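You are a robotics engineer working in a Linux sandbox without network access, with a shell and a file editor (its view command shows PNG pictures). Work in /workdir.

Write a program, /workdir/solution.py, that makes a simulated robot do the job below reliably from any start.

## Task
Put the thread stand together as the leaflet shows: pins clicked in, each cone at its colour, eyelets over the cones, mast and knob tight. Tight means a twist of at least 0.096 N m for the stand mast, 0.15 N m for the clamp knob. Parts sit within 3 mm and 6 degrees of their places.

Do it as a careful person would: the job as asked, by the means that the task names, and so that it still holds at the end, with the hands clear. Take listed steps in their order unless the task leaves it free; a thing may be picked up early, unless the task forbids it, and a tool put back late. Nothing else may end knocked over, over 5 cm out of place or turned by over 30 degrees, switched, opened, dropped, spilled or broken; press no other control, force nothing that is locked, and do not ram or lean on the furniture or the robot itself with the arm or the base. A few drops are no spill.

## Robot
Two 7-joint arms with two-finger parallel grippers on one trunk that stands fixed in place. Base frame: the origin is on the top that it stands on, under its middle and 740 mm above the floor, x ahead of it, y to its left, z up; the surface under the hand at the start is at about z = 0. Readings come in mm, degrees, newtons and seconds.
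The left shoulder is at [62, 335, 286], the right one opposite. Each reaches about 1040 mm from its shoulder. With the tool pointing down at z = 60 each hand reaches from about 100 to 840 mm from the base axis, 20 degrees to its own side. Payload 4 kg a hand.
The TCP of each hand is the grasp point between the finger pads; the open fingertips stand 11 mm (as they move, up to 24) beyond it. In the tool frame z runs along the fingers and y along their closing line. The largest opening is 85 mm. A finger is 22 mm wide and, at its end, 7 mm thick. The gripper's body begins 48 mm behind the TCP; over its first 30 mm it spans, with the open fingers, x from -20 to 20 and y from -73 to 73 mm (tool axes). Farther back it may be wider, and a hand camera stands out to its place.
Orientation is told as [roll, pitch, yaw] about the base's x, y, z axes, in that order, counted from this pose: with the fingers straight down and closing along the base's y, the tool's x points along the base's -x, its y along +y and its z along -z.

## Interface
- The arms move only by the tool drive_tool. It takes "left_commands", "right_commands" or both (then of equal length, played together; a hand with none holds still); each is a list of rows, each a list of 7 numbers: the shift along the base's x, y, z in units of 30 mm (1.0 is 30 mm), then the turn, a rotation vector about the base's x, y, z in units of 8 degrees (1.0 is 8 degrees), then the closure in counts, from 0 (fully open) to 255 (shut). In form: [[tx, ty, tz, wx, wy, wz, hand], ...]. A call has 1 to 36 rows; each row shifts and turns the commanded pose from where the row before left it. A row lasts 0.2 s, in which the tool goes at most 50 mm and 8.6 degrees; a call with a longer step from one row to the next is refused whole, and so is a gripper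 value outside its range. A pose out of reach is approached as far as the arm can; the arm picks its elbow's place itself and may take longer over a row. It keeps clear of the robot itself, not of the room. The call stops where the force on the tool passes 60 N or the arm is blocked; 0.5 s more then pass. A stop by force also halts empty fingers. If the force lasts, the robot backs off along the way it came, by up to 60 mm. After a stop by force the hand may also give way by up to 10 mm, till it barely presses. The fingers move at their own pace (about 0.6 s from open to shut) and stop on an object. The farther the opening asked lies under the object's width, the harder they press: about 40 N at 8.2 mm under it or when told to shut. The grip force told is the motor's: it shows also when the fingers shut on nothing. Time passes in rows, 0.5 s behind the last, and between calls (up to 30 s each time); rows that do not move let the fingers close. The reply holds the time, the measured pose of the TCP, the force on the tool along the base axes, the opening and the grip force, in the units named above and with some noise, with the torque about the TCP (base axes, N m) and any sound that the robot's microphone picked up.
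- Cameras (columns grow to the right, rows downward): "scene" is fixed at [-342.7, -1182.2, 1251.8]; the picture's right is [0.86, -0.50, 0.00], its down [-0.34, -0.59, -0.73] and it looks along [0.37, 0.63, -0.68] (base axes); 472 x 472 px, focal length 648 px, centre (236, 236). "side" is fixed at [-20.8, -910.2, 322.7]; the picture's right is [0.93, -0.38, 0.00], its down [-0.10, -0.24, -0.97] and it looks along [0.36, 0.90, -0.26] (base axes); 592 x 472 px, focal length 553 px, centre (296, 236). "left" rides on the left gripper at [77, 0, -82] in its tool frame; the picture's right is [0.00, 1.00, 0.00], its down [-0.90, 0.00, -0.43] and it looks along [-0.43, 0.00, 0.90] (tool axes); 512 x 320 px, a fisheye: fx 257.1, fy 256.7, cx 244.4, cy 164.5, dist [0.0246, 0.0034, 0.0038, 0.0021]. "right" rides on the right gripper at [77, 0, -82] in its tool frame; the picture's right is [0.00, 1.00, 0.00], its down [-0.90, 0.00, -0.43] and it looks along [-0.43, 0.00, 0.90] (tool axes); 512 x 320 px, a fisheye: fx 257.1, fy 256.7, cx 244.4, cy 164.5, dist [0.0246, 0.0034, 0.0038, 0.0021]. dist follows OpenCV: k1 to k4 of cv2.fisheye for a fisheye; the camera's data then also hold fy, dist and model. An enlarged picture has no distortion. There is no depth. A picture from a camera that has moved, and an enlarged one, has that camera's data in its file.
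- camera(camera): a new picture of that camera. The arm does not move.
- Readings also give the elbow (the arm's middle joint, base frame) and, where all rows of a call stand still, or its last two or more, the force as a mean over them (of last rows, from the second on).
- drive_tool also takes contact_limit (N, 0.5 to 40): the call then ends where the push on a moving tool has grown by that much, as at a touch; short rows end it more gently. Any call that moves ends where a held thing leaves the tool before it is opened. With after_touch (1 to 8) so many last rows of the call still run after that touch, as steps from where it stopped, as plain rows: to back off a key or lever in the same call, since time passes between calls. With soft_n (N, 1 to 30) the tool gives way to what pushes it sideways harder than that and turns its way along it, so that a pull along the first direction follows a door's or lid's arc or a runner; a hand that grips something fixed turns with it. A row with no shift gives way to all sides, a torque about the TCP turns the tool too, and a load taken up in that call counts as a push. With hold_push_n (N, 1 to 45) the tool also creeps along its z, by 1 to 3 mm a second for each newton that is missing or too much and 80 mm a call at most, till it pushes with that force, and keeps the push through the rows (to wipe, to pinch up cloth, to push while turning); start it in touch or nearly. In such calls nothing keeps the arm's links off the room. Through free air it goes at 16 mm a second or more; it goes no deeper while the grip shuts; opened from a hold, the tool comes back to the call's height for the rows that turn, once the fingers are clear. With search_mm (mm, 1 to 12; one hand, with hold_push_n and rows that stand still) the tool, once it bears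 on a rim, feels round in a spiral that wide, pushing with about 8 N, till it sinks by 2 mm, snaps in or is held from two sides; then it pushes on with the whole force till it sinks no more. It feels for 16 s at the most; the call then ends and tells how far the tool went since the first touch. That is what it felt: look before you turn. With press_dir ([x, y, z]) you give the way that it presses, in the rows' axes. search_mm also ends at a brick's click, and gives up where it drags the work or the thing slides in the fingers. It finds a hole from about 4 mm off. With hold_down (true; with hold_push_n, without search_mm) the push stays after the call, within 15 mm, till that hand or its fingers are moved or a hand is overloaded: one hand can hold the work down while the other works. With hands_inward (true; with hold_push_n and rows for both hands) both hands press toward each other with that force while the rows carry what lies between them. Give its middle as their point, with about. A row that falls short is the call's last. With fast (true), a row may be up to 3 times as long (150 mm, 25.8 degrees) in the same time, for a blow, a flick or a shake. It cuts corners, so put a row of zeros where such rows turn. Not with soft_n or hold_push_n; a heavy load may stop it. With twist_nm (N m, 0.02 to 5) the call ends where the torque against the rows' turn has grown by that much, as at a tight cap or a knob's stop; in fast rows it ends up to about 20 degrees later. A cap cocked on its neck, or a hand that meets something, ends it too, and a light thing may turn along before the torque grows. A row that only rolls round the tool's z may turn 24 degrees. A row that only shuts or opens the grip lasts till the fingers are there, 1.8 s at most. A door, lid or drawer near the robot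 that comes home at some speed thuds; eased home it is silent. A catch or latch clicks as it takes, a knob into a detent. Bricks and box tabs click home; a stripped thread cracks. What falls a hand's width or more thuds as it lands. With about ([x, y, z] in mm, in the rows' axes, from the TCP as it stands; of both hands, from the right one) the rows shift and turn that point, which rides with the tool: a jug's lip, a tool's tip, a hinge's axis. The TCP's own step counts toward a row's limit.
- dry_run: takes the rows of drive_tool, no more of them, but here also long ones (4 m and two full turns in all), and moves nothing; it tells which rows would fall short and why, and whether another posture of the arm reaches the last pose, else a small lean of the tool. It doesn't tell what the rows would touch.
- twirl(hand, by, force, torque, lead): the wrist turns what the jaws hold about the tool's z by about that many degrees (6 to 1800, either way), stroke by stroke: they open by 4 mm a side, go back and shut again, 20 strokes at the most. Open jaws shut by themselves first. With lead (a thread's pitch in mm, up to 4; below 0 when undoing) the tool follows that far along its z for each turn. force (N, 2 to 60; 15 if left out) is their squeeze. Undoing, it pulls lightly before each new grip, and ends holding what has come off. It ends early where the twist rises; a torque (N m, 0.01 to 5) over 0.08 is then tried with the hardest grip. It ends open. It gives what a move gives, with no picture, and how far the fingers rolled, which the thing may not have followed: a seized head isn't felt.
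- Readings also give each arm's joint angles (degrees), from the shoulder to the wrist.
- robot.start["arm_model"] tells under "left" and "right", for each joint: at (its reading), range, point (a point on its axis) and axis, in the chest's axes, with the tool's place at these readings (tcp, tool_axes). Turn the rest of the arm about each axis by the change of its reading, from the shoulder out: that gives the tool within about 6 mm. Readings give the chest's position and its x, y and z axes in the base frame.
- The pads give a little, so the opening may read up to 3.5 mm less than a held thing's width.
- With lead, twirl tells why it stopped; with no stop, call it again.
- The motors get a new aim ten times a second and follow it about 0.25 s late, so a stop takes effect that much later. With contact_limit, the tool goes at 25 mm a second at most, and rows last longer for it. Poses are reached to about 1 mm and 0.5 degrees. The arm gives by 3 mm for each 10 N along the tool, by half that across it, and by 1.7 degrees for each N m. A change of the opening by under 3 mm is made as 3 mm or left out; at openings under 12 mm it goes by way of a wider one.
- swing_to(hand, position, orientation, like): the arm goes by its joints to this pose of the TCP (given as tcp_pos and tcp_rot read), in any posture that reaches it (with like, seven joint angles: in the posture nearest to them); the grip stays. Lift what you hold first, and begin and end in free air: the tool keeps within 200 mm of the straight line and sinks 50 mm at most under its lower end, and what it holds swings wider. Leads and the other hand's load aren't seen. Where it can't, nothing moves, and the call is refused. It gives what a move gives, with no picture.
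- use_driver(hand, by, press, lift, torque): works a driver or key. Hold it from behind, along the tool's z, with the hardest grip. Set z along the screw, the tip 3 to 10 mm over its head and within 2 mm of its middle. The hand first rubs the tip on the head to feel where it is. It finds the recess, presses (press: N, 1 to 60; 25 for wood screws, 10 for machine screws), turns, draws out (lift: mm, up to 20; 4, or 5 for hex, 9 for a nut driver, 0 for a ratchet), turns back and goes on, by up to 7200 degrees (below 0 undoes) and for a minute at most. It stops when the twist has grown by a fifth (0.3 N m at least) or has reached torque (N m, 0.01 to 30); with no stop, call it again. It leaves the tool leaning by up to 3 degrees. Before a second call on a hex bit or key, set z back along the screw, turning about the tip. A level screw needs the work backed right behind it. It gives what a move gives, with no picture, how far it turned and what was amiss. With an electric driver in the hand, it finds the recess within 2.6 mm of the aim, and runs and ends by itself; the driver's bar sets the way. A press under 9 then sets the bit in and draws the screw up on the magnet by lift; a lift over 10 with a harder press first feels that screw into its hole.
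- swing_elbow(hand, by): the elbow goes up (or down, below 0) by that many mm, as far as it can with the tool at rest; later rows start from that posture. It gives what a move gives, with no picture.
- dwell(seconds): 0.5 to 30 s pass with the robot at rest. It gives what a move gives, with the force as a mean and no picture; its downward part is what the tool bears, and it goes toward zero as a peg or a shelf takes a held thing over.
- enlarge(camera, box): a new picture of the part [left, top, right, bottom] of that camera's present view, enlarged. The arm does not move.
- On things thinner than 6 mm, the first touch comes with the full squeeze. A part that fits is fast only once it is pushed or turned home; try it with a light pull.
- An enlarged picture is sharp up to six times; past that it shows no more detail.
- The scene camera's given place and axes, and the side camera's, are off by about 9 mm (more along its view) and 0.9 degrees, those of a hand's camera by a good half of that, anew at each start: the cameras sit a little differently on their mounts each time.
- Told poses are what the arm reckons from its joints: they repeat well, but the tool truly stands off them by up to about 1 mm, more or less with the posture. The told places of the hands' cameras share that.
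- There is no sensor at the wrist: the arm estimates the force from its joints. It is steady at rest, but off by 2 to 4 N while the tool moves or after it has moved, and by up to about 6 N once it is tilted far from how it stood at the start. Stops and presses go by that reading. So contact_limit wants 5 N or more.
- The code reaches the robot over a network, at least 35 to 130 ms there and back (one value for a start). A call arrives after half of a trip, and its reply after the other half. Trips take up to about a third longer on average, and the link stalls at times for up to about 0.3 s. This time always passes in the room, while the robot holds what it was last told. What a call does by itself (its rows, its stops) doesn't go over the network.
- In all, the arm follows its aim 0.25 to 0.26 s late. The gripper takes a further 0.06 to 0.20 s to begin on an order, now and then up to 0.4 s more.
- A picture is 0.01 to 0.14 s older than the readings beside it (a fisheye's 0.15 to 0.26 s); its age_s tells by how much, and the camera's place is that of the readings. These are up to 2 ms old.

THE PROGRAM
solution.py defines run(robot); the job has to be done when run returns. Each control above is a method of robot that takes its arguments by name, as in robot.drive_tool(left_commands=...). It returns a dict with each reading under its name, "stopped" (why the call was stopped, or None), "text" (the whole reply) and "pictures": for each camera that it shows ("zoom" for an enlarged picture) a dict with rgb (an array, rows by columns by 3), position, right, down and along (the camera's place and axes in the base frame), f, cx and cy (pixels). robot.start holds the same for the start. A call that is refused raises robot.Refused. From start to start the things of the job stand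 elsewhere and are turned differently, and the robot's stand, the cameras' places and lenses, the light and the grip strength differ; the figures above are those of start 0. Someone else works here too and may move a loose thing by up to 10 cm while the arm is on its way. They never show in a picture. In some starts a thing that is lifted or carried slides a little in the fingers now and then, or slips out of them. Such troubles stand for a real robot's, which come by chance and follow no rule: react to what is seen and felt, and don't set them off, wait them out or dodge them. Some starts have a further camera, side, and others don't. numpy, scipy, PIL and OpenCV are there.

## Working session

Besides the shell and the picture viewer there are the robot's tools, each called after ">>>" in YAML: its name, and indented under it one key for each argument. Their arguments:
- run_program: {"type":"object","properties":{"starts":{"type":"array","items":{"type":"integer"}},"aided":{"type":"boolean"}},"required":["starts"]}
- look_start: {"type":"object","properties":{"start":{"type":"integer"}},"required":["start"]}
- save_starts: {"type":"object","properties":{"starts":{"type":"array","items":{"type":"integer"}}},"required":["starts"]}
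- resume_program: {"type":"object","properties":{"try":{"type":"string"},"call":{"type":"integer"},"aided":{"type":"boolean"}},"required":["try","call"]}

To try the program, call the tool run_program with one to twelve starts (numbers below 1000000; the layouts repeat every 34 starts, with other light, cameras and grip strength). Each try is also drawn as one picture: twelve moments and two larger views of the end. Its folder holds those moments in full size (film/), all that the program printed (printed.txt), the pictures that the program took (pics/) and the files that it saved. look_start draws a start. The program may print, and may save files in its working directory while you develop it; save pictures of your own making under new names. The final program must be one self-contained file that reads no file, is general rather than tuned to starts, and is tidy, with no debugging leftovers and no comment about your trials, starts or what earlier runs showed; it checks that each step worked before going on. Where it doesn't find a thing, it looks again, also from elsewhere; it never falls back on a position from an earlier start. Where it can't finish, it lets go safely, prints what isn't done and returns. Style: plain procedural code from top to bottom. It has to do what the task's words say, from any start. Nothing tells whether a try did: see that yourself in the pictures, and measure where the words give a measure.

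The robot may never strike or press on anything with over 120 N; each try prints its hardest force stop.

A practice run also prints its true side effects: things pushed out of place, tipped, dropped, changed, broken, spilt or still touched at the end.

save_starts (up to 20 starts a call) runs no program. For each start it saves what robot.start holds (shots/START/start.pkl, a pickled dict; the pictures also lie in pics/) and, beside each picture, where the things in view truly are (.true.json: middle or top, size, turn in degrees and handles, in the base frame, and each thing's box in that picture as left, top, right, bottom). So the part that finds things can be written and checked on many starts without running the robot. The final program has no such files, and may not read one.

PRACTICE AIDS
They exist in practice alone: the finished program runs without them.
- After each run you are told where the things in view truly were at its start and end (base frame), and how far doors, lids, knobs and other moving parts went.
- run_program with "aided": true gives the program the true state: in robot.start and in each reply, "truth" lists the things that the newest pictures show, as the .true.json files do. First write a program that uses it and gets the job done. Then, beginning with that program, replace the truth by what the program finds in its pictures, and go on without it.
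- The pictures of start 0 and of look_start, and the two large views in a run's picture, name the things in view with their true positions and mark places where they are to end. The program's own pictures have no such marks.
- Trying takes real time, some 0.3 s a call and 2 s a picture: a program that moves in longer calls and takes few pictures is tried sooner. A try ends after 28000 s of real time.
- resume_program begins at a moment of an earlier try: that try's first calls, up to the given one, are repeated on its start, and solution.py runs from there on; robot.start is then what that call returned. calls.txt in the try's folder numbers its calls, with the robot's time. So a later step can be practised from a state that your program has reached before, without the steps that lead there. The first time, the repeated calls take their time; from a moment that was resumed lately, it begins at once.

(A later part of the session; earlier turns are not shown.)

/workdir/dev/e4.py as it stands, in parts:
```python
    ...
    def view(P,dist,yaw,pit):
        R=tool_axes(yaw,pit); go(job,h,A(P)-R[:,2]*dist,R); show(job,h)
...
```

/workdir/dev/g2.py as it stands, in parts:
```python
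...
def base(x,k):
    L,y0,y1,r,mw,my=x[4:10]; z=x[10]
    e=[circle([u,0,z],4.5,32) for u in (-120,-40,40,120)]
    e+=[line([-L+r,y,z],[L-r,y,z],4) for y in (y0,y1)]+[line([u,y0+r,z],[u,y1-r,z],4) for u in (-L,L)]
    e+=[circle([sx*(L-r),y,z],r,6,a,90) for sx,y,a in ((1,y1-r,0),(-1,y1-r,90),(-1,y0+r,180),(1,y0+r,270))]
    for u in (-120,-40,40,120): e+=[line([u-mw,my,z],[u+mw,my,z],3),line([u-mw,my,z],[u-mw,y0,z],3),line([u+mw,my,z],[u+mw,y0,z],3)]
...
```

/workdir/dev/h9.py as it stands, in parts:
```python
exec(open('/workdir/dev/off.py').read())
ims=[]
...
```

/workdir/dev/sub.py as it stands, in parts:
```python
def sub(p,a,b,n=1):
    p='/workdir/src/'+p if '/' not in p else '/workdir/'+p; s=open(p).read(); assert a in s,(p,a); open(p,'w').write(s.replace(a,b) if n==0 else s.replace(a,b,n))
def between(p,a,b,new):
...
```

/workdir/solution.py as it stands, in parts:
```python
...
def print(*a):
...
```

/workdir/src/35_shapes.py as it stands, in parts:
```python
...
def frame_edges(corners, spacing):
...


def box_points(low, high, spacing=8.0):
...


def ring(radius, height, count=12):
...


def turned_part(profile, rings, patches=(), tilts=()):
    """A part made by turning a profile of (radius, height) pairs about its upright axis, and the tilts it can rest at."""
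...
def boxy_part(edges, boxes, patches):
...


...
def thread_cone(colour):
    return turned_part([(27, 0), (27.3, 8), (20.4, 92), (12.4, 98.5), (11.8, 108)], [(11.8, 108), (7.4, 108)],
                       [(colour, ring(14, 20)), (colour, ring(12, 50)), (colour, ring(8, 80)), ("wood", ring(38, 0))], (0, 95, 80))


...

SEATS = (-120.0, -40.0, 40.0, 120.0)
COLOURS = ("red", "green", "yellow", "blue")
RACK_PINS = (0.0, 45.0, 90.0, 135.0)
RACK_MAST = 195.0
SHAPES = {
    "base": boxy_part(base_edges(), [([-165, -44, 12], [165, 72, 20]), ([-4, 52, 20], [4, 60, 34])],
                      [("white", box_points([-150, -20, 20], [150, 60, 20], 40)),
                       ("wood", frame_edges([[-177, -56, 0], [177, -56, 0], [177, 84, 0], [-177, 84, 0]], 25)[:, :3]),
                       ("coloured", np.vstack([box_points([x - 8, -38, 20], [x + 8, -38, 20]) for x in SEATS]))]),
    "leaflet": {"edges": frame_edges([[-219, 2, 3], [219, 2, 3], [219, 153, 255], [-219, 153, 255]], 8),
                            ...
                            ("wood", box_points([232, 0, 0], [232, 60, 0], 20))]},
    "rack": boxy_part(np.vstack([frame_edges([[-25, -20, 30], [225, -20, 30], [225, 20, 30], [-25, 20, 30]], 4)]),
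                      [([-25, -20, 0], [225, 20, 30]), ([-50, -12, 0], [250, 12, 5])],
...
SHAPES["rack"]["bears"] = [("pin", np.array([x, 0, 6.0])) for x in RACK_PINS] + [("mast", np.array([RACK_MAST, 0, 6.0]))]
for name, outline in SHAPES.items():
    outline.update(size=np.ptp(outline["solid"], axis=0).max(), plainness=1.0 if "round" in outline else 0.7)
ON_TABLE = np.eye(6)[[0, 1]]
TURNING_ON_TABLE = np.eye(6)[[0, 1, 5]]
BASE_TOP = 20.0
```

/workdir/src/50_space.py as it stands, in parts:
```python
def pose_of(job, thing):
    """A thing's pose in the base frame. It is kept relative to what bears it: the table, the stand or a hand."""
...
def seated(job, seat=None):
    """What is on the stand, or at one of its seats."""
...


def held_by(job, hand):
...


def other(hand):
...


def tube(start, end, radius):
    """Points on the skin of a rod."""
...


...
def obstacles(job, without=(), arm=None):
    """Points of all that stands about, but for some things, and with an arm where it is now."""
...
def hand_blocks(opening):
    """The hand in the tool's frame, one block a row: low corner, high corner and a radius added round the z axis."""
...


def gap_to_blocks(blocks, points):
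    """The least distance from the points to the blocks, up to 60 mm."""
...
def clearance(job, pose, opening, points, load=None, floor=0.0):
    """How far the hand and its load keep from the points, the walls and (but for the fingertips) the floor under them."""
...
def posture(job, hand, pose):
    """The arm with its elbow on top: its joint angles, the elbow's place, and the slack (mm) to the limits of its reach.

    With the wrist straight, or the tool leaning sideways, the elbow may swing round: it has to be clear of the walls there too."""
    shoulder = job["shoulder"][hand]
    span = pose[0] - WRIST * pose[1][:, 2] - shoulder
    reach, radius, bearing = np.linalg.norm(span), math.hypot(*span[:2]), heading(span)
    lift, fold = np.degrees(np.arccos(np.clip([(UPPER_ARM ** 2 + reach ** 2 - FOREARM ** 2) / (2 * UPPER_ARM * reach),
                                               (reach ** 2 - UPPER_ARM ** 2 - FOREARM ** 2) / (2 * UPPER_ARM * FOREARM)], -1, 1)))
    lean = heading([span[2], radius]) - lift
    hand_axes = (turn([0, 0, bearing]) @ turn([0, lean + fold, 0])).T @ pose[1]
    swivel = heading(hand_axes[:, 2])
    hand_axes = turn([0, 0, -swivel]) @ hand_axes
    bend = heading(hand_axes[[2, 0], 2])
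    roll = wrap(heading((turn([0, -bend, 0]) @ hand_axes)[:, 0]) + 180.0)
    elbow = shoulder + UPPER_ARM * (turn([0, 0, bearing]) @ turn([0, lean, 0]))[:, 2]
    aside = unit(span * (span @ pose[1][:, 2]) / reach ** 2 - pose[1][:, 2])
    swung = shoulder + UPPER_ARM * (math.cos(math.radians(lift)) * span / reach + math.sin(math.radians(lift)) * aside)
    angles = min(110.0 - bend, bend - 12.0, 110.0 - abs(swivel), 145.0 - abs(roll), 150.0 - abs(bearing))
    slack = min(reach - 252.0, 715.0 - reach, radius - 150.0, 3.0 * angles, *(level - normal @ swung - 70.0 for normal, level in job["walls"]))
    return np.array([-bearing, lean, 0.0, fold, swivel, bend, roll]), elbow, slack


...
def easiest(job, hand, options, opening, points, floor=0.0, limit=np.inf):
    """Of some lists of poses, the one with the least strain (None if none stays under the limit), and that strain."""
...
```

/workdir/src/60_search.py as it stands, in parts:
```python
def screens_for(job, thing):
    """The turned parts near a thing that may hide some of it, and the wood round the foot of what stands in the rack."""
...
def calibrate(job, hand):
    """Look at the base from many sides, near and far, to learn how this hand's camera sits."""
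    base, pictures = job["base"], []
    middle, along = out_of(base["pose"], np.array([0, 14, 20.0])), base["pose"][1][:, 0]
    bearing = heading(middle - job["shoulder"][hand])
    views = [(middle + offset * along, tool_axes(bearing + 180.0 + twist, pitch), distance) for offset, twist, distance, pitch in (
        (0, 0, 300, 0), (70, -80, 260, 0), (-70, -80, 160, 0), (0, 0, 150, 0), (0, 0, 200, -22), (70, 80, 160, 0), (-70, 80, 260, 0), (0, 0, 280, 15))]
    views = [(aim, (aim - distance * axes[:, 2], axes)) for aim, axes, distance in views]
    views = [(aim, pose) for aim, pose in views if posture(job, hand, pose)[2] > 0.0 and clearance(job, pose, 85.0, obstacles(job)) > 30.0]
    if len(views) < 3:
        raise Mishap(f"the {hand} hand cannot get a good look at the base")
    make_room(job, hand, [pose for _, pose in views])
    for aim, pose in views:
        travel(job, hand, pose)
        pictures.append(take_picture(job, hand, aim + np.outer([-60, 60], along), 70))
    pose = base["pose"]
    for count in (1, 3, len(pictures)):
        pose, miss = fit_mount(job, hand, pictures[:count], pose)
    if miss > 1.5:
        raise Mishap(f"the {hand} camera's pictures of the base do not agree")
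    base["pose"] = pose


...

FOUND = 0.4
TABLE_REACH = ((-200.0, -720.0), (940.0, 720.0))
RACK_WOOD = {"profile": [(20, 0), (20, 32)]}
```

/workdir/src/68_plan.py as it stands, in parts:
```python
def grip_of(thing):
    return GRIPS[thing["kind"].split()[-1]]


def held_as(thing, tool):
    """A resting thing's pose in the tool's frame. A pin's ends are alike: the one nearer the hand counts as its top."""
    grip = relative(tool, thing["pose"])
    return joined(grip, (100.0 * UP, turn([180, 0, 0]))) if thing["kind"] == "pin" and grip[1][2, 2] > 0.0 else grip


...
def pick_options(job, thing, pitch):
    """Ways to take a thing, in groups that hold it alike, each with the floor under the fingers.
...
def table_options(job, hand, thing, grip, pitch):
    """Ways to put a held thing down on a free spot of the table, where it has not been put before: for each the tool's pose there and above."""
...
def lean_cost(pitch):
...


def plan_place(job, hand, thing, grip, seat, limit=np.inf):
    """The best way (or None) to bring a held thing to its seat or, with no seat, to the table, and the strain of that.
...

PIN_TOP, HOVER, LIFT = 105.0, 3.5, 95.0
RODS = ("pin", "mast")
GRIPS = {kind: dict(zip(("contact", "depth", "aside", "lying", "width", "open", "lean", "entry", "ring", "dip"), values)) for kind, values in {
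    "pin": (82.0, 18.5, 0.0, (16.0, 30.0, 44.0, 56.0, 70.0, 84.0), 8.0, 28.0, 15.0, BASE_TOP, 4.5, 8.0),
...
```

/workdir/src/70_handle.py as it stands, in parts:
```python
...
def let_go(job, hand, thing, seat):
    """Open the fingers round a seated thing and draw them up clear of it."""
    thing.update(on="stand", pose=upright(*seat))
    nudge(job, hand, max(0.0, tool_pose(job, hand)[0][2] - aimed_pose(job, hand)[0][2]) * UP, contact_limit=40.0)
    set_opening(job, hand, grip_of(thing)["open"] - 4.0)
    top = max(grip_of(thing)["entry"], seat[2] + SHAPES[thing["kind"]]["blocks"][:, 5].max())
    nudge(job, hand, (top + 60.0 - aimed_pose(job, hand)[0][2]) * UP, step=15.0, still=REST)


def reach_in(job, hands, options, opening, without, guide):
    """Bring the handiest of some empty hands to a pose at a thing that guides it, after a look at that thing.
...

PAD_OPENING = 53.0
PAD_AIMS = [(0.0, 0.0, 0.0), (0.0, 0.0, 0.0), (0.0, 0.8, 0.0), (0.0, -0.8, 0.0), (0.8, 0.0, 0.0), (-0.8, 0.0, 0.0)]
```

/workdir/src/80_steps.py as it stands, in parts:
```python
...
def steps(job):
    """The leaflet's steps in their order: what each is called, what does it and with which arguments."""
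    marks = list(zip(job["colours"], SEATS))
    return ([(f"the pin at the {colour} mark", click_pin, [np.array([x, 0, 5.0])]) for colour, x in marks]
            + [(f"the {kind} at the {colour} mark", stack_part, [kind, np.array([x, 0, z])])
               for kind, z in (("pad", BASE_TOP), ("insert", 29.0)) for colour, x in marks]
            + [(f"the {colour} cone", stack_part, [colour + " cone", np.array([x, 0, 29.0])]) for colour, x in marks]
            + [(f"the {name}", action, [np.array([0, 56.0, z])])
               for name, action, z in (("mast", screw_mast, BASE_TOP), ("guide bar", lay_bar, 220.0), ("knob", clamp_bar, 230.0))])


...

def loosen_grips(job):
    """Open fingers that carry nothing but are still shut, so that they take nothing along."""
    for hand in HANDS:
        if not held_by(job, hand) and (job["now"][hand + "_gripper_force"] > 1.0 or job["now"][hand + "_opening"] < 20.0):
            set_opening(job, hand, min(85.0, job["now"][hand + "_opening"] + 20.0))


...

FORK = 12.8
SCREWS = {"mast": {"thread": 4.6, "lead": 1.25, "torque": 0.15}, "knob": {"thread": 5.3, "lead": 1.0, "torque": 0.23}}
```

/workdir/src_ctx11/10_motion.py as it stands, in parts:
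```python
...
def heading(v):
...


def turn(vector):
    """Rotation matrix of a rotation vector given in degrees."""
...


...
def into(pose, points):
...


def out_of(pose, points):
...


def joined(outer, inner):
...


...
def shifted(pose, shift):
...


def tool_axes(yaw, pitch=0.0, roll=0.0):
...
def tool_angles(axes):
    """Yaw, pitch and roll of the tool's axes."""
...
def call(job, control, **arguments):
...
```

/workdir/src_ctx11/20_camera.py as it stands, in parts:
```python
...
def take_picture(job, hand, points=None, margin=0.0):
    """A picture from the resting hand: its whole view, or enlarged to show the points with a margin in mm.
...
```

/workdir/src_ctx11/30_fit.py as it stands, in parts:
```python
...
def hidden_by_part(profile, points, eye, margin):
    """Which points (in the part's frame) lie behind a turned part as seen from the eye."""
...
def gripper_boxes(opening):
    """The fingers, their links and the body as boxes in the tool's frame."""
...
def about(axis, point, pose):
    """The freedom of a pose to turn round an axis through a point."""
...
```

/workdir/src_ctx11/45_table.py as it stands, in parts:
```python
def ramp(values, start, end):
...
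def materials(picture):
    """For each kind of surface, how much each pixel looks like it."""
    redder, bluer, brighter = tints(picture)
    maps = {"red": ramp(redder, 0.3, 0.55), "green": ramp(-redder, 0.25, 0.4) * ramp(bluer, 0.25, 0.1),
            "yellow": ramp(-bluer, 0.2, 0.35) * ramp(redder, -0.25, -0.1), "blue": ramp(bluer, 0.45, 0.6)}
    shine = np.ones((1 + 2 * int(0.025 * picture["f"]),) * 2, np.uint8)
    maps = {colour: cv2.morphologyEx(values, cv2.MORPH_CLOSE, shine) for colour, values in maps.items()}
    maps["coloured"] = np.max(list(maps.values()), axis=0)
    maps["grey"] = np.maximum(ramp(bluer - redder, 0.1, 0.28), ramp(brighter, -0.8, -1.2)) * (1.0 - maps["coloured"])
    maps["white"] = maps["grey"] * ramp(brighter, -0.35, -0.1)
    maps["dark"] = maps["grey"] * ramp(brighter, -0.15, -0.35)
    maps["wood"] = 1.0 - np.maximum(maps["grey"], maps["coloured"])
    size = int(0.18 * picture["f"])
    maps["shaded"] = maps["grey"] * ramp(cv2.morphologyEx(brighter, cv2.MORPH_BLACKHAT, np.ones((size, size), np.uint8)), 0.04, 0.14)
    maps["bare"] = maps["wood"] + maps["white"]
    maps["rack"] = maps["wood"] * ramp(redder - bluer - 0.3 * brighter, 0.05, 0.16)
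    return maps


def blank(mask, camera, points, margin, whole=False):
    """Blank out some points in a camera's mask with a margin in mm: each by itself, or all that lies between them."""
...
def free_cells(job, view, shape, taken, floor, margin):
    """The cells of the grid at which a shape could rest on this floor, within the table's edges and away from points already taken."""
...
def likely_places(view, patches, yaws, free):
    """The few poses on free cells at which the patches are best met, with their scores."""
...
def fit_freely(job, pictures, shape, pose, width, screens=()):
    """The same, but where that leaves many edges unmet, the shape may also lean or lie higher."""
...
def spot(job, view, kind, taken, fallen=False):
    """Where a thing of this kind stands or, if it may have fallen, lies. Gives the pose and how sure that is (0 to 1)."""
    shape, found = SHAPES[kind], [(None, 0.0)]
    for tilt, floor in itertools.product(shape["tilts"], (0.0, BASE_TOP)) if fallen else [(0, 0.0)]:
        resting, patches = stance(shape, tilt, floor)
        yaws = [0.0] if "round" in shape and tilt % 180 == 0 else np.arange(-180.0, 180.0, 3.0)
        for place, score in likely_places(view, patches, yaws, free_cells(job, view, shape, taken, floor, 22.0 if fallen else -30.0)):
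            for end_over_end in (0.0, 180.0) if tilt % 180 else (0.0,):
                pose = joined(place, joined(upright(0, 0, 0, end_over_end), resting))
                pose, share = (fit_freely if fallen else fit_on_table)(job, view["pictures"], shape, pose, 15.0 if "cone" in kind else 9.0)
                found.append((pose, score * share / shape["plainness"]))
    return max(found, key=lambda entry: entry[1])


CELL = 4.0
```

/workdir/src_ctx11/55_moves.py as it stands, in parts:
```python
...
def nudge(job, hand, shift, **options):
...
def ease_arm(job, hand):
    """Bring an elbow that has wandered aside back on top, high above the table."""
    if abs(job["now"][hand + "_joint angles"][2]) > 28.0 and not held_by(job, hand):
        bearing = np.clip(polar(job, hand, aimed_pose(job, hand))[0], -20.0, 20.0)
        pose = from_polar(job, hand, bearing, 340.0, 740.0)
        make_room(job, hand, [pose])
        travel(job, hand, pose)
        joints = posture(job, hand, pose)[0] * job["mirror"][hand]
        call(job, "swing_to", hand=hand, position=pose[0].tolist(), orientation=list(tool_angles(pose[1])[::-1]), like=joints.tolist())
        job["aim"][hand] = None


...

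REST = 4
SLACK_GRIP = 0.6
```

```bash
cd /workdir; grep -nE '^.{129,}$' src/*.py | cut -c5-
```

```text
30_fit.py:133:    """The pose shifted by change[:3], turned about its origin by change[3:6] and stretched along its y by change[6:] per cent."""
35_shapes.py:62:                       [(colour, ring(14, 20)), (colour, ring(12, 50)), (colour, ring(8, 80)), ("wood", ring(38, 0))], (0, 95, 80))
35_shapes.py:82:                                    box_points([-215, 20, 4], [215, 200, 4], 15), box_points([-130, 170, 0], [130, 170, 240], 20)]),
45_table.py:32:    maps["shaded"] = maps["grey"] * ramp(cv2.morphologyEx(brighter, cv2.MORPH_BLACKHAT, np.ones((size, size), np.uint8)), 0.04, 0.14)
45_table.py:57:        blank(clear, camera, out_of(picture["tool"], np.vstack([box_points(*box, 4.0) for box in gripper_boxes(picture["opening"])])), 3.5)
45_table.py:64:                blank(clear, camera, box_points([level + 8.0, -900, 0], [level + 56.0, 900, 0], 16.0) @ turn([0, 0, heading(normal)]).T, 14.0)
45_table.py:112:    patches = [("shaded" if floor and material == "white" else material, out_of(pose, points)) for material, points in shape.get("fallen", shape["patches"])]
45_table.py:123:    """The cells of the grid at which a shape could rest on this floor, within the table's edges and away from points already taken."""
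45_table.py:176:        for place, score in likely_places(view, patches, yaws, free_cells(job, view, shape, taken, floor, 22.0 if fallen else -30.0)):
45_table.py:179:                pose, share = (fit_freely if fallen else fit_on_table)(job, view["pictures"], shape, pose, 15.0 if "cone" in kind else 9.0)
50_space.py:45:    post = [tube([0, 0, 0], [0, 0, 75], 52), box_points([-105, -35, 75], [85, 35, 110], 12), tube([15, 0, 110], [-215, 0, 900], 26)]
50_space.py:97:    With the wrist straight, or the tool leaning sideways, the elbow may swing round: it has to be clear of the walls there too."""
50_space.py:102:                                               (reach ** 2 - UPPER_ARM ** 2 - FOREARM ** 2) / (2 * UPPER_ARM * FOREARM)], -1, 1)))
50_space.py:113:    slack = min(reach - 252.0, 715.0 - reach, radius - 150.0, 3.0 * angles, *(level - normal @ swung - 70.0 for normal, level in job["walls"]))
50_space.py:154:                widest = np.interp(height, [300.0, 500.0, 600.0, 700.0, 800.0, 900.0], [710.0, 660.0, 570.0, 470.0, 340.0, 160.0])
50_space.py:176:    cost = max((joints[6] / 45.0) ** 2 + (joints[4] / 20.0) ** 2 + ((joints[3] - 95.0) / 30.0) ** 4 + (max(28.0 - joints[5], 0.0) / 5.0) ** 2
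55_moves.py:43:    rises = [rise for rise in np.arange(0.0, 161.0, 20.0) if rise == 0.0 or posture(job, hand, shifted(start, rise * UP))[2] > -10.0]
55_moves.py:44:    gaps = [min(12.0, clearance(job, shifted(start, rise * UP), job["now"][hand + "_opening"], points, held_by(job, hand))) for rise in rises]
55_moves.py:76:        call(job, "swing_to", hand=hand, position=pose[0].tolist(), orientation=list(tool_angles(pose[1])[::-1]), like=joints.tolist())
60_search.py:79:    views = [(middle + offset * along, tool_axes(bearing + 180.0 + twist, pitch), distance) for offset, twist, distance, pitch in (
60_search.py:80:        (0, 0, 300, 0), (70, -80, 260, 0), (-70, -80, 160, 0), (0, 0, 150, 0), (0, 0, 200, -22), (70, 80, 160, 0), (-70, 80, 260, 0), (0, 0, 280, 15))]
60_search.py:82:    views = [(aim, pose) for aim, pose in views if posture(job, hand, pose)[2] > 0.0 and clearance(job, pose, 85.0, obstacles(job)) > 30.0]
60_search.py:99:    cells = [(out_of(base, box_points([x - 8, -38.5, BASE_TOP], [x + 8, -38.5, BASE_TOP], 4.0)) - view["grid"][0, 0]) / CELL for x in SEATS]
60_search.py:133:            turns = [turn([0, 0, bearing]) @ turn([0, -lean, 0]) @ tool_axes(180.0 + twist) for lean in (0.0, -15.0, 15.0, -30.0, 30.0)]
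60_search.py:134:            options = [[(point + axes @ [aside, 0.0, -distance], axes)] for axes in turns for distance, aside in ((215, 50), (305, 60), (255, 0))]
60_search.py:148:    """Whether a missing thing is at its seat, perched on the pin there, or still in the rack. If so, it counts as being there."""
60_search.py:248:    seen, share = max((fit_freely(job, [picture], shape, joined(pose, (0.14 * droop * UP, turn([droop, 0, 0]))), 3.0, screens_for(job, thing))
65_grip.py:10:    tips = [] if kind == "knob" else [about(axis, pinch, was) for axis in (tool[1][:, 1], np.cross(was[1][:, 2], tool[1][:, 1]))]
65_grip.py:12:    grids = [np.linspace(-2.0, 2.0, 9), np.linspace(-2.0, 2.0, 7), [-2.0, 0.0, 2.0], np.linspace(-swing, swing, max(7, 1 + int(swing)))]
65_grip.py:15:        pose = was if slide is None else search_pose(job, [picture], shape, nudged(was, slide * down), sought, grids[:len(sought)])
68_plan.py:38:    yaw_groups = [np.arange(0.0, 360.0, 15.0)] if "round" in shape and abs(pose[1][2, 2]) > 0.99 else [[bearing], [bearing + 180.0]]
68_plan.py:46:            groups.append((floor, [[grasp, shifted(grasp, LIFT * UP), *(shifted(grasp, 32.0 * UP - back * grasp[1][:, 2]) for back in (0, 35, 70))]
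68_plan.py:54:    return next(short for short in np.arange(0.0, 200.0) if gap_to_blocks(hand_blocks(85.0), out_of(grip, pin - short * UP)) > 3.0)
68_plan.py:60:    above = max(entry, *(part["pose"][0][2] + SHAPES[part["kind"]]["blocks"][:, 5].max() for part in seated(job) + [job["base"]]))
68_plan.py:75:    """Ways to put a held thing down on a free spot of the table, where it has not been put before: for each the tool's pose there and above."""
68_plan.py:80:        room = np.min([taken.query(spots[:, :2])[0], *(level - spots @ normal - 40.0 for normal, level in job["edges"])], axis=0)
68_plan.py:97:    for yaw, aside, pitch in itertools.product((0.0, 90.0, 180.0, 270.0), (0.0, 6.0, -6.0, 11.5, -11.5), (0.0, 12.0, -12.0, 28.0, -28.0)):
68_plan.py:107:    """Directions and lengths of pushes that give a thing more room among the points, best first. A lying one should not roll."""
68_plan.py:133:        cost = lean_cost(level) + (0.0 if abs(level) < grip_of(thing)["lean"] + 4.0 else 60.0 if rod and abs(level) < 72.0 else np.inf)
68_plan.py:143:            poses, more = easiest(job, hand, table_options(job, hand, thing, grip, pitch), opening, obstacles(job, [thing]), 0.0, best[1] - cost)
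68_plan.py:158:            placing, last = plan_place(job, hand, thing, held_as(thing, picking[0]), seat, best[0] - cost - more) if picking else (None, 0.0)
68_plan.py:166:GRIPS = {kind: dict(zip(("contact", "depth", "aside", "lying", "width", "open", "lean", "entry", "ring", "dip"), values)) for kind, values in {
70_handle.py:7:    if abs(reply[hand + "_opening"] - grip["width"]) < 3.0 + 0.12 * grip["width"] and reply[hand + "_gripper_force"] > SLACK_GRIP:
70_handle.py:82:        if not hidden and not ("round" in shape and hidden_by_part(shape["profile"], into(held, points), into(held, eye), 1.0).any()):
70_handle.py:116:    tries = sorted(((1.6 * i + 0.8 * j, 1.4 * j) for i in range(-6, 7) for j in range(-2, 3)), key=lambda aside: math.hypot(aside[0] / spread, aside[1]))
70_handle.py:168:    choices = [(*easiest(job, hand, options, opening, obstacles(job, without, None if len(hands) > 1 else other(hand)), BASE_TOP), hand) for hand in hands]
80_steps.py:13:    choices = [(400.0 * (not thing.get("taken")) + 250.0 * (goal is None), thing, goal) for thing in parts for goal in (seat, None)]
80_steps.py:129:    """Have a screwed part on its thread and a hand squarely round it, taking it anew if need be. Gives the hand and the part."""
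80_steps.py:141:    hand, _ = reach_in(job, HANDS, [way[:2] for way in pick_options(job, thing, 0.0)[0][1]], grip["open"], seated(job, seat), job["base"])
80_steps.py:150:    reply = call(job, "twirl", hand=hand, by=by, force=20, torque=screw["torque"] * (1.0 if by > 0 else 2.0), lead=math.copysign(screw["lead"], by))
80_steps.py:187:        nudge(job, hand, (out_of(job["base"]["pose"], seat)[2] - 1.0 - pose_of(job, bar)[0][2]) * UP, step=2.0, contact_limit=6.0)
80_steps.py:234:               for name, action, z in (("mast", screw_mast, BASE_TOP), ("guide bar", lay_bar, 220.0), ("knob", clamp_bar, 230.0))])
80_steps.py:239:    kinds = ["base", "leaflet", "rack", "bar", *(colour + " cone" for colour in COLOURS), *["pad"] * 4, *["insert"] * 4, "knob", *["pin"] * 4, "mast"]
80_steps.py:241:    job = {"robot": robot, "now": start, "things": things, "base": things[0], "edges": [], "walls": [], "heard": "", "overviews": 0, "blocked": [],
80_steps.py:242:           "aim": {hand: None for hand in HANDS}, "closure": {hand: 0.0 for hand in HANDS}, "shunned": {hand: [] for hand in HANDS},
```

```bash
cd /workdir; cp -r src tmp/src_pre_tidy; cat > tmp/e2.py <<'EOF'
import sys; sys.path.insert(0,'/workdir/dev')
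from sub import *
open('/workdir/src/00_head.py','w').write('''"""Put the thread stand together as its leaflet shows.

Both hand cameras survey the table and are calibrated on the stand's base. Then the leaflet's steps are done in their
order: pins, felt pads, inserts, cones, mast, guide bar, knob. Each part is measured before it is taken and again in the
hand, and each step is checked. A part that was moved or dropped is sought anew and, if need be, stood up again.

Lengths are in mm and angles in degrees. A pose is a pair of a place and a matrix of axes. All that is known is kept in
the dictionary `job`; a thing in it has a kind, a pose, and what it is on (the table, the rack, the stand, a hand, or
None while it is lost)."""

import contextlib
import itertools
import math

import cv2
import numpy as np
from scipy.optimize import least_squares
from scipy.spatial import cKDTree
from scipy.spatial.transform import Rotation

# The robot
HANDS = ("left", "right")
DOWN = np.diag([-1.0, 1.0, -1.0])
UP = np.array([0.0, 0.0, 1.0])
UPPER_ARM, FOREARM, WRIST = 421.0, 314.0, 309.5
TABLE_REACH = ((-200.0, -720.0), (940.0, 720.0))
REST = 4
SLACK_GRIP = 0.6

# The stand and the rack, each in its own frame
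SEATS = (-120.0, -40.0, 40.0, 120.0)
COLOURS = ("red", "green", "yellow", "blue")
BASE_TOP, PIN_TOP = 20.0, 105.0
RACK_PINS, RACK_MAST = (0.0, 45.0, 90.0, 135.0), 195.0
RACK_WOOD = {"profile": [(20, 0), (20, 32)]}
RODS = ("pin", "mast")
SCREWS = {"mast": {"thread": 4.6, "lead": 1.25, "torque": 0.15}, "knob": {"thread": 5.3, "lead": 1.0, "torque": 0.23}}

# Seeing
CELL = 4.0
FOUND = 0.4
ON_TABLE, TURNING_ON_TABLE = np.eye(6)[[0, 1]], np.eye(6)[[0, 1, 5]]

# Handling. A part is pinched at a height (contact, or one of lying) and a distance aside of its axis, with the
# fingertips some depth below. It goes onto a ring of some radius at the height entry, and is in after the dip.
HOVER, LIFT = 3.5, 95.0
FORK = 12.8
PAD_OPENING = 53.0
PAD_AIMS = [(0.0, 0.0, 0.0), (0.0, 0.0, 0.0), (0.0, 0.8, 0.0), (0.0, -0.8, 0.0), (0.8, 0.0, 0.0), (-0.8, 0.0, 0.0)]
GRIP_FIELDS = ("contact", "depth", "aside", "lying", "width", "open", "lean", "entry", "ring", "dip")
GRIPS = {
    "pin": (82.0, 18.5, 0.0, (16.0, 30.0, 44.0, 56.0, 70.0, 84.0), 8.0, 28.0, 15.0, BASE_TOP, 4.5, 8.0),
    "pad": (6.5, 5.0, 0.0, (4.5,), 43.0, 74.0, 40.0, PIN_TOP, 3.0, 6.5),
    "insert": (12.0, 6.0, 0.0, (10.0,), 34.0, 54.0, 40.0, PIN_TOP, 3.0, 8.0),
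    "cone": (58.0, 6.0, 0.0, (42.0, 56.0), 46.8, 68.0, 40.0, PIN_TOP, None, 8.0),
    "mast": (180.0, 22.4, 0.0, (70.0, 110.0, 145.0, 180.0), 16.0, 36.0, 0.0, 34.0, 3.0, 7.0),
    "bar": (6.0, 4.5, -24.3, (5.0,), 14.0, 36.0, 30.0, 242.0, 2.1, 8.0),
    "knob": (10.0, 6.5, 0.0, (8.0,), 25.6, 48.0, 0.0, 242.0, 2.1, 5.0),
}
''')
def head(f,t):
    p='/workdir/src/'+f; s=open(p).read(); open(p,'w').write('\n\n# '+t+'\n\n'+s.lstrip('\n'))
for f,t in (('10_motion.py','Poses and calls to the robot'),('20_camera.py','Cameras'),('30_fit.py','Fitting outlines to pictures'),('35_shapes.py','The shapes of the things'),
  ('45_table.py','Finding things on the table'),('50_space.py','Room for the arms'),('55_moves.py','Moving'),('60_search.py','Looking'),('65_grip.py','Looking at what a hand holds'),
  ('68_plan.py','Planning how to take and place things'),('70_handle.py','Handling things'),('80_steps.py','The steps of the job')): head(f,t)
sub('35_shapes.py','''SEATS = (-120.0, -40.0, 40.0, 120.0)
COLOURS = ("red", "green", "yellow", "blue")
RACK_PINS = (0.0, 45.0, 90.0, 135.0)
RACK_MAST = 195.0
''','')
sub('35_shapes.py','''ON_TABLE = np.eye(6)[[0, 1]]
TURNING_ON_TABLE = np.eye(6)[[0, 1, 5]]
BASE_TOP = 20.0
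''','')
sub('35_shapes.py','for name, outline in SHAPES.items():','for outline in SHAPES.values():')
sub('45_table.py','\n\nCELL = 4.0\n','')
sub('55_moves.py','\n\nREST = 4\nSLACK_GRIP = 0.6\n','')
between('60_search.py','\n\nFOUND = 0.4',None,'')
between('68_plan.py','\n\nPIN_TOP, HOVER',None,'')
between('70_handle.py','\n\nPAD_OPENING = 53',None,'')
between('80_steps.py','\n\nFORK = 12.8',None,'')
sub('68_plan.py','return GRIPS[thing["kind"].split()[-1]]','return dict(zip(GRIP_FIELDS, GRIPS[thing["kind"].split()[-1]]))')
sub('30_fit.py','"""The pose shifted by change[:3], turned about its origin by change[3:6] and stretched along its y by change[6:] per cent."""','"""The pose shifted by change[:3], turned by change[3:6] and stretched along its y by change[6:] per cent."""')
sub('35_shapes.py','''    return turned_part([(27, 0), (27.3, 8), (20.4, 92), (12.4, 98.5), (11.8, 108)], [(11.8, 108), (7.4, 108)],
                       [(colour, ring(14, 20)), (colour, ring(12, 50)), (colour, ring(8, 80)), ("wood", ring(38, 0))], (0, 95, 80))''',
'''    profile = [(27, 0), (27.3, 8), (20.4, 92), (12.4, 98.5), (11.8, 108)]
    patches = [(colour, ring(14, 20)), (colour, ring(12, 50)), (colour, ring(8, 80)), ("wood", ring(38, 0))]
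    return turned_part(profile, [(11.8, 108), (7.4, 108)], patches, (0, 95, 80))''')
sub('35_shapes.py','box_points([-215, 20, 4], [215, 200, 4], 15), box_points(','box_points([-215, 20, 4], [215, 200, 4], 15),\n                                    box_points(')
sub('35_shapes.py','boxy_part(np.vstack([frame_edges([[-25, -20, 30], [225, -20, 30], [225, 20, 30], [-25, 20, 30]], 4)]),','boxy_part(frame_edges([[-25, -20, 30], [225, -20, 30], [225, 20, 30], [-25, 20, 30]], 4),')
sub('45_table.py','''    size = int(0.18 * picture["f"])
    maps["shaded"] = maps["grey"] * ramp(cv2.morphologyEx(brighter, cv2.MORPH_BLACKHAT, np.ones((size, size), np.uint8)), 0.04, 0.14)''',
'''    darker = cv2.morphologyEx(brighter, cv2.MORPH_BLACKHAT, np.ones((int(0.18 * picture["f"]),) * 2, np.uint8))
    maps["shaded"] = maps["grey"] * ramp(darker, 0.04, 0.14)''')
sub('45_table.py','''        blank(clear, camera, out_of(picture["tool"], np.vstack([box_points(*box, 4.0) for box in gripper_boxes(picture["opening"])])), 3.5)''',
'''        fingers = np.vstack([box_points(*box, 4.0) for box in gripper_boxes(picture["opening"])])
        blank(clear, camera, out_of(picture["tool"], fingers), 3.5)''')
sub('45_table.py','''                blank(clear, camera, box_points([level + 8.0, -900, 0], [level + 56.0, 900, 0], 16.0) @ turn([0, 0, heading(normal)]).T, 14.0)''',
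'''                beyond = box_points([level + 8.0, -900, 0], [level + 56.0, 900, 0], 16.0)
                blank(clear, camera, beyond @ turn([0, 0, heading(normal)]).T, 14.0)''')
sub('45_table.py','out_of(pose, points)) for material, points in shape.get("fallen"','out_of(pose, points))\n               for material, points in shape.get("fallen"')
sub('45_table.py','"""The cells of the grid at which a shape could rest on this floor, within the table\'s edges and away from points already taken."""','"""The cells at which a shape could rest on this floor, within the table\'s edges and away from points already taken."""')
sub('45_table.py','''        for place, score in likely_places(view, patches, yaws, free_cells(job, view, shape, taken, floor, 22.0 if fallen else -30.0)):''',
'''        free = free_cells(job, view, shape, taken, floor, 22.0 if fallen else -30.0)
        for place, score in likely_places(view, patches, yaws, free):''')
sub('45_table.py','''(fit_freely if fallen else fit_on_table)(job, view["pictures"], shape, pose, 15.0 if "cone" in kind else 9.0)''','''fit(job, view["pictures"], shape, pose, 15.0 if "cone" in kind else 9.0)''')
sub('45_table.py','''    shape, found = SHAPES[kind], [(None, 0.0)]
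''','''    shape, found, fit = SHAPES[kind], [(None, 0.0)], fit_freely if fallen else fit_on_table
''')
sub('50_space.py','[85, 35, 110], 12), tube(','[85, 35, 110], 12),\n            tube(')
sub('50_space.py','With the wrist straight, or the tool leaning sideways, the elbow may swing round: it has to be clear of the walls there too.','With the wrist straight, or the tool leaning sideways, the elbow may swing round: it must clear the walls there too.')
sub('50_space.py','''    lift, fold = np.degrees(np.arccos(np.clip([(UPPER_ARM ** 2 + reach ** 2 - FOREARM ** 2) / (2 * UPPER_ARM * reach),
                                               (reach ** 2 - UPPER_ARM ** 2 - FOREARM ** 2) / (2 * UPPER_ARM * FOREARM)], -1, 1)))''',
'''    cosines = [(UPPER_ARM ** 2 + reach ** 2 - FOREARM ** 2) / (2 * UPPER_ARM * reach),
               (reach ** 2 - UPPER_ARM ** 2 - FOREARM ** 2) / (2 * UPPER_ARM * FOREARM)]
    lift, fold = np.degrees(np.arccos(np.clip(cosines, -1, 1)))''')
sub('50_space.py','''    slack = min(reach - 252.0, 715.0 - reach, radius - 150.0, 3.0 * angles, *(level - normal @ swung - 70.0 for normal, level in job["walls"]))''',
'''    walls = [level - normal @ swung - 70.0 for normal, level in job["walls"]]
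    slack = min(reach - 252.0, 715.0 - reach, radius - 150.0, 3.0 * angles, *walls)''')
sub('50_space.py','[300.0, 500.0, 600.0, 700.0, 800.0, 900.0], [710.0, 660.0, 570.0, 470.0, 340.0, 160.0]','[300, 500, 600, 700, 800, 900], [710, 660, 570, 470, 340, 160]')
sub('50_space.py','''** 4 + (max(28.0 - joints[5], 0.0) / 5.0) ** 2
               + (max(across * joints[0] - 55.0, 0.0) / 5.0) ** 2 for joints, _, _ in postures)''','''** 4
               + (max(28.0 - joints[5], 0.0) / 5.0) ** 2 + (max(across * joints[0] - 55.0, 0.0) / 5.0) ** 2
               for joints, _, _ in postures)''')
sub('55_moves.py','''    rises = [rise for rise in np.arange(0.0, 161.0, 20.0) if rise == 0.0 or posture(job, hand, shifted(start, rise * UP))[2] > -10.0]
    gaps = [min(12.0, clearance(job, shifted(start, rise * UP), job["now"][hand + "_opening"], points, held_by(job, hand))) for rise in rises]''',
'''    opening, load = job["now"][hand + "_opening"], held_by(job, hand)
    rises = [0.0] + [rise for rise in np.arange(20.0, 161.0, 20.0) if posture(job, hand, shifted(start, rise * UP))[2] > -10.0]
    gaps = [min(12.0, clearance(job, shifted(start, rise * UP), opening, points, load)) for rise in rises]''')
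sub('55_moves.py','''        joints = posture(job, hand, pose)[0] * job["mirror"][hand]
        call(job, "swing_to", hand=hand, position=pose[0].tolist(), orientation=list(tool_angles(pose[1])[::-1]), like=joints.tolist())''',
'''        joints, angles = posture(job, hand, pose)[0] * job["mirror"][hand], tool_angles(pose[1])[::-1]
        call(job, "swing_to", hand=hand, position=pose[0].tolist(), orientation=list(angles), like=joints.tolist())''')
between('60_search.py','    views = [(middle + offset','    if len(views) < 3','''    views = []
    for offset, twist, distance, pitch in ((0, 0, 300, 0), (70, -80, 260, 0), (-70, -80, 160, 0), (0, 0, 150, 0),
                                           (0, 0, 200, -22), (70, 80, 160, 0), (-70, 80, 260, 0), (0, 0, 280, 15)):
        aim, axes = middle + offset * along, tool_axes(bearing + 180.0 + twist, pitch)
        pose = (aim - distance * axes[:, 2], axes)
        if posture(job, hand, pose)[2] > 0.0 and clearance(job, pose, 85.0, obstacles(job)) > 30.0:
            views.append((aim, pose))
''')
sub('60_search.py','''    cells = [(out_of(base, box_points([x - 8, -38.5, BASE_TOP], [x + 8, -38.5, BASE_TOP], 4.0)) - view["grid"][0, 0]) / CELL for x in SEATS]''',
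'''    marks = [out_of(base, box_points([x - 8, -38.5, BASE_TOP], [x + 8, -38.5, BASE_TOP], 4.0)) for x in SEATS]
    cells = [(mark - view["grid"][0, 0]) / CELL for mark in marks]''')
sub('60_search.py','''            turns = [turn([0, 0, bearing]) @ turn([0, -lean, 0]) @ tool_axes(180.0 + twist) for lean in (0.0, -15.0, 15.0, -30.0, 30.0)]
            options = [[(point + axes @ [aside, 0.0, -distance], axes)] for axes in turns for distance, aside in ((215, 50), (305, 60), (255, 0))]''',
'''            turns = [turn([0, 0, bearing]) @ turn([0, -lean, 0]) @ tool_axes(180.0 + twist) for lean in (0, -15, 15, -30, 30)]
            options = [[(point + axes @ [aside, 0.0, -distance], axes)]
                       for axes in turns for distance, aside in ((215, 50), (305, 60), (255, 0))]''')
sub('60_search.py','or still in the rack. If so, it counts as being there.','or still in the rack. If so, that is noted.')
sub('60_search.py','''    seen, share = max((fit_freely(job, [picture], shape, joined(pose, (0.14 * droop * UP, turn([droop, 0, 0]))), 3.0, screens_for(job, thing))
                       for droop in droops), key=lambda entry: entry[1])''','''    guesses = [joined(pose, (0.14 * droop * UP, turn([droop, 0, 0]))) for droop in droops]
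    fits = [fit_freely(job, [picture], shape, guess, 3.0, screens_for(job, thing)) for guess in guesses]
    seen, share = max(fits, key=lambda entry: entry[1])''')
sub('65_grip.py','''    tips = [] if kind == "knob" else [about(axis, pinch, was) for axis in (tool[1][:, 1], np.cross(was[1][:, 2], tool[1][:, 1]))]''',
'''    hinges = [] if kind == "knob" else [tool[1][:, 1], np.cross(was[1][:, 2], tool[1][:, 1])]
    tips = [about(axis, pinch, was) for axis in hinges]''')
sub('65_grip.py','''    grids = [np.linspace(-2.0, 2.0, 9), np.linspace(-2.0, 2.0, 7), [-2.0, 0.0, 2.0], np.linspace(-swing, swing, max(7, 1 + int(swing)))]''',
'''    swings = np.linspace(-swing, swing, max(7, 1 + int(swing)))
    grids = [np.linspace(-2.0, 2.0, 9), np.linspace(-2.0, 2.0, 7), [-2.0, 0.0, 2.0], swings][:len(sought)]''')
sub('65_grip.py','sought, grids[:len(sought)])','sought, grids)')
sub('68_plan.py','''    yaw_groups = [np.arange(0.0, 360.0, 15.0)] if "round" in shape and abs(pose[1][2, 2]) > 0.99 else [[bearing], [bearing + 180.0]]''',
'''    all_round = "round" in shape and abs(pose[1][2, 2]) > 0.99
    yaw_groups = [np.arange(0.0, 360.0, 15.0)] if all_round else [[bearing], [bearing + 180.0]]''')
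sub('68_plan.py','''            groups.append((floor, [[grasp, shifted(grasp, LIFT * UP), *(shifted(grasp, 32.0 * UP - back * grasp[1][:, 2]) for back in (0, 35, 70))]
                                   for grasp in grasps]))''','''            ways = [[grasp, shifted(grasp, LIFT * UP)] + [shifted(grasp, 32 * UP - back * grasp[1][:, 2]) for back in (0, 35, 70)]
                    for grasp in grasps]
            groups.append((floor, ways))''')
sub('68_plan.py','''    return next(short for short in np.arange(0.0, 200.0) if gap_to_blocks(hand_blocks(85.0), out_of(grip, pin - short * UP)) > 3.0)''',
'''    return next(short for short in range(200) if gap_to_blocks(hand_blocks(85.0), out_of(grip, pin - short * UP)) > 3.0)''')
sub('68_plan.py','''    above = max(entry, *(part["pose"][0][2] + SHAPES[part["kind"]]["blocks"][:, 5].max() for part in seated(job) + [job["base"]]))''',
'''    above = max(entry, *(part["pose"][0][2] + height_of(part) for part in seated(job) + [job["base"]]))''')
sub('68_plan.py','def held_as(','''def height_of(thing):
    return SHAPES[thing["kind"]]["blocks"][:, 5].max()


def held_as(''')
sub('70_handle.py','seat[2] + SHAPES[thing["kind"]]["blocks"][:, 5].max())','seat[2] + height_of(thing))')
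sub('68_plan.py','"""Ways to put a held thing down on a free spot of the table, where it has not been put before: for each the tool\'s pose there and above."""','"""Ways to put a held thing down on a free spot, not one of its last: for each the tool\'s pose there and above."""')
sub('68_plan.py','''        room = np.min([taken.query(spots[:, :2])[0], *(level - spots @ normal - 40.0 for normal, level in job["edges"])], axis=0)''',
'''        margins = [level - spots @ normal - 40.0 for normal, level in job["edges"]]
        room = np.min([taken.query(spots[:, :2])[0], *margins], axis=0)''')
sub('68_plan.py','(0.0, 90.0, 180.0, 270.0), (0.0, 6.0, -6.0, 11.5, -11.5), (0.0, 12.0, -12.0, 28.0, -28.0)','(0, 90, 180, 270), (0, 6, -6, 11.5, -11.5), (0, 12, -12, 28, -28)')
sub('68_plan.py','"""Directions and lengths of pushes that give a thing more room among the points, best first. A lying one should not roll."""','"""Directions and lengths of pushes that give a thing more room among the points, best first. It should not roll."""')
sub('68_plan.py','''        cost = lean_cost(level) + (0.0 if abs(level) < grip_of(thing)["lean"] + 4.0 else 60.0 if rod and abs(level) < 72.0 else np.inf)''',
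'''        cost = lean_cost(level)
        if abs(level) >= grip_of(thing)["lean"] + 4.0:
            cost += 60.0 if rod and abs(level) < 72.0 else np.inf''')
sub('68_plan.py','''            poses, more = easiest(job, hand, table_options(job, hand, thing, grip, pitch), opening, obstacles(job, [thing]), 0.0, best[1] - cost)''',
'''            options = table_options(job, hand, thing, grip, pitch)
            poses, more = easiest(job, hand, options, opening, obstacles(job, [thing]), 0.0, best[1] - cost)''')
sub('68_plan.py','''            placing, last = plan_place(job, hand, thing, held_as(thing, picking[0]), seat, best[0] - cost - more) if picking else (None, 0.0)
''','''            if not picking:
                continue
            placing, last = plan_place(job, hand, thing, held_as(thing, picking[0]), seat, best[0] - cost - more)
''')
sub('70_handle.py','''    if abs(reply[hand + "_opening"] - grip["width"]) < 3.0 + 0.12 * grip["width"] and reply[hand + "_gripper_force"] > SLACK_GRIP:''',
'''    fitting = abs(reply[hand + "_opening"] - grip["width"]) < 3.0 + 0.12 * grip["width"]
    if fitting and reply[hand + "_gripper_force"] > SLACK_GRIP:''')
sub('70_handle.py','''        if not hidden and not ("round" in shape and hidden_by_part(shape["profile"], into(held, points), into(held, eye), 1.0).any()):
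''','''        if "round" in shape:
            hidden |= hidden_by_part(shape["profile"], into(held, points), into(held, eye), 1.0).any()
        if not hidden:
''')
sub('70_handle.py','''    tries = sorted(((1.6 * i + 0.8 * j, 1.4 * j) for i in range(-6, 7) for j in range(-2, 3)), key=lambda aside: math.hypot(aside[0] / spread, aside[1]))''',
'''    tries = [(1.6 * i + 0.8 * j, 1.4 * j) for i in range(-6, 7) for j in range(-2, 3)]
    tries.sort(key=lambda aside: math.hypot(aside[0] / spread, aside[1]))''')
sub('70_handle.py','''    choices = [(*easiest(job, hand, options, opening, obstacles(job, without, None if len(hands) > 1 else other(hand)), BASE_TOP), hand) for hand in hands]''',
'''    points = obstacles(job, without, None if len(hands) > 1 else other(hands[0]))
    choices = [(*easiest(job, hand, options, opening, points, BASE_TOP), hand) for hand in hands]''')
sub('80_steps.py','''(goal is None), thing, goal) for thing in parts for goal in (seat, None)]''','''(goal is None), thing, goal)
               for thing in parts for goal in (seat, None)]''')
sub('80_steps.py','"""Have a screwed part on its thread and a hand squarely round it, taking it anew if need be. Gives the hand and the part."""','"""Have a screwed part on its thread and a hand squarely round it, if need be anew. Gives the hand and the part."""')
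sub('80_steps.py','''    hand, _ = reach_in(job, HANDS, [way[:2] for way in pick_options(job, thing, 0.0)[0][1]], grip["open"], seated(job, seat), job["base"])''',
'''    options = [way[:2] for way in pick_options(job, thing, 0.0)[0][1]]
    hand, _ = reach_in(job, HANDS, options, grip["open"], seated(job, seat), job["base"])''')
sub('80_steps.py','''    reply = call(job, "twirl", hand=hand, by=by, force=20, torque=screw["torque"] * (1.0 if by > 0 else 2.0), lead=math.copysign(screw["lead"], by))''',
'''    torque = screw["torque"] * (1.0 if by > 0 else 2.0)
    reply = call(job, "twirl", hand=hand, by=by, force=20, torque=torque, lead=math.copysign(screw["lead"], by))''')
sub('80_steps.py','''        nudge(job, hand, (out_of(job["base"]["pose"], seat)[2] - 1.0 - pose_of(job, bar)[0][2]) * UP, step=2.0, contact_limit=6.0)''',
'''        above = pose_of(job, bar)[0][2] - out_of(job["base"]["pose"], seat)[2]
        nudge(job, hand, -(above + 1.0) * UP, step=2.0, contact_limit=6.0)''')
between('80_steps.py','    return ([(f"the pin at','def loosen_grips','''    work = [(f"the pin at the {colour} mark", click_pin, [np.array([x, 0, 5.0])]) for colour, x in marks]
    for kind, z in (("pad", BASE_TOP), ("insert", 29.0)):
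        work += [(f"the {kind} at the {colour} mark", stack_part, [kind, np.array([x, 0, z])]) for colour, x in marks]
    work += [(f"the {colour} cone", stack_part, [colour + " cone", np.array([x, 0, 29.0])]) for colour, x in marks]
    for name, action, z in (("the mast", screw_mast, BASE_TOP), ("the guide bar", lay_bar, 220.0), ("the knob", clamp_bar, 230.0)):
        work.append((name, action, [np.array([0, 56.0, z])]))
    return work


def new_job(robot):
    start = robot.start
    kinds = ["base", "leaflet", "rack", "bar", *(colour + " cone" for colour in COLOURS)]
    kinds += 4 * ["pad"] + 4 * ["insert"] + ["knob"] + 4 * ["pin"] + ["mast"]
    things = [{"kind": kind, "on": None, "pose": None} for kind in kinds]
    job = {"robot": robot, "now": start, "heard": "", "things": things, "base": things[0], "edges": [], "walls": [],
           "aim": dict.fromkeys(HANDS), "closure": dict.fromkeys(HANDS, 0.0), "shunned": {hand: [] for hand in HANDS},
           "mount": {hand: np.zeros(6) for hand in HANDS}, "shoulder": {}, "mirror": {}, "lens": {}, "blocked": [], "overviews": 0}
    for hand in HANDS:
        points = start["arm_model"][hand]["point"]
        job["shoulder"][hand] = np.array([*points[0][:2], points[1][2]]) + start["chest position"]
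        job["mirror"][hand] = np.where(np.arange(7) % 2, 1.0, -np.sign(start["arm_model"][hand]["axis"][0][2]))
        take_picture(job, hand)
    return job


''')
EOF
python3 tmp/e2.py; ./build.sh; grep -nE '^.{131,}$' solution.py | cut -c1-60
cat > dev/lint.py <<'EOF'
import ast,builtins,re,symtable
s=open('/workdir/solution.py').read(); t=ast.parse(s)
top={n.name for n in t.body if isinstance(n,(ast.FunctionDef,ast.ClassDef))}|{x.id for n in t.body if isinstance(n,(ast.Assign,ast.For)) for x in ast.walk(n) if isinstance(x,ast.Name) and isinstance(x.ctx,ast.Store)}|{(a.asname or a.name) for n in t.body if isinstance(n,(ast.Import,ast.ImportFrom)) for a in n.names}
used={x.id for x in ast.walk(t) if isinstance(x,ast.Name) and isinstance(x.ctx,ast.Load)}
print('unused top',top-used)
for f in t.body:
    if isinstance(f,ast.FunctionDef):
        st={x.id for x in ast.walk(f) if isinstance(x,ast.Name) and isinstance(x.ctx,ast.Store)}|{a.arg for x in ast.walk(f) if isinstance(x,ast.arguments) for a in x.args+[x.kwarg]*bool(x.kwarg)}|{x.name for x in ast.walk(f) if isinstance(x,(ast.FunctionDef,ast.ExceptHandler)) and x is not f}
        ld={x.id for x in ast.walk(f) if isinstance(x,ast.Name) and isinstance(x.ctx,ast.Load)}
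        u=st-ld-{'_',None}; m=ld-st-top-set(dir(builtins)); sh=(st&top)
        if u or m or sh: print(f.name,'unused',u,'missing',m,'shadows',sh)
EOF
python3 dev/lint.py
```

```text
2054 solution.py
1992:    for name, action, z in (("the mast", screw_mast, BA
2004:           "mount": {hand: np.zeros(6) for hand in HAND
unused top {'run'}
upright unused set() missing set() shadows {'x', 'y'}
call unused set() missing set() shadows {'line'}
turned_outline unused set() missing set() shadows {'steps'}
visible_edges unused set() missing set() shadows {'other'}
base_edges unused set() missing set() shadows {'x', 'y'}
bar_edges unused set() missing set() shadows {'x'}
box_points unused set() missing set() shadows {'steps'}
thread_cone unused set() missing set() shadows {'colour'}
materials unused set() missing set() shadows {'colour'}
table_view unused set() missing set() shadows {'x', 'y'}
match unused set() missing set() shadows {'x', 'y'}
stance unused set() missing set() shadows {'x', 'y'}
from_polar unused set() missing set() shadows {'x', 'y'}
mark_colours unused set() missing set() shadows {'x', 'colour'}
survey unused set() missing set() shadows {'x'}
steps unused set() missing set() shadows {'x', 'colour'}
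new_job unused set() missing set() shadows {'colour'}
```

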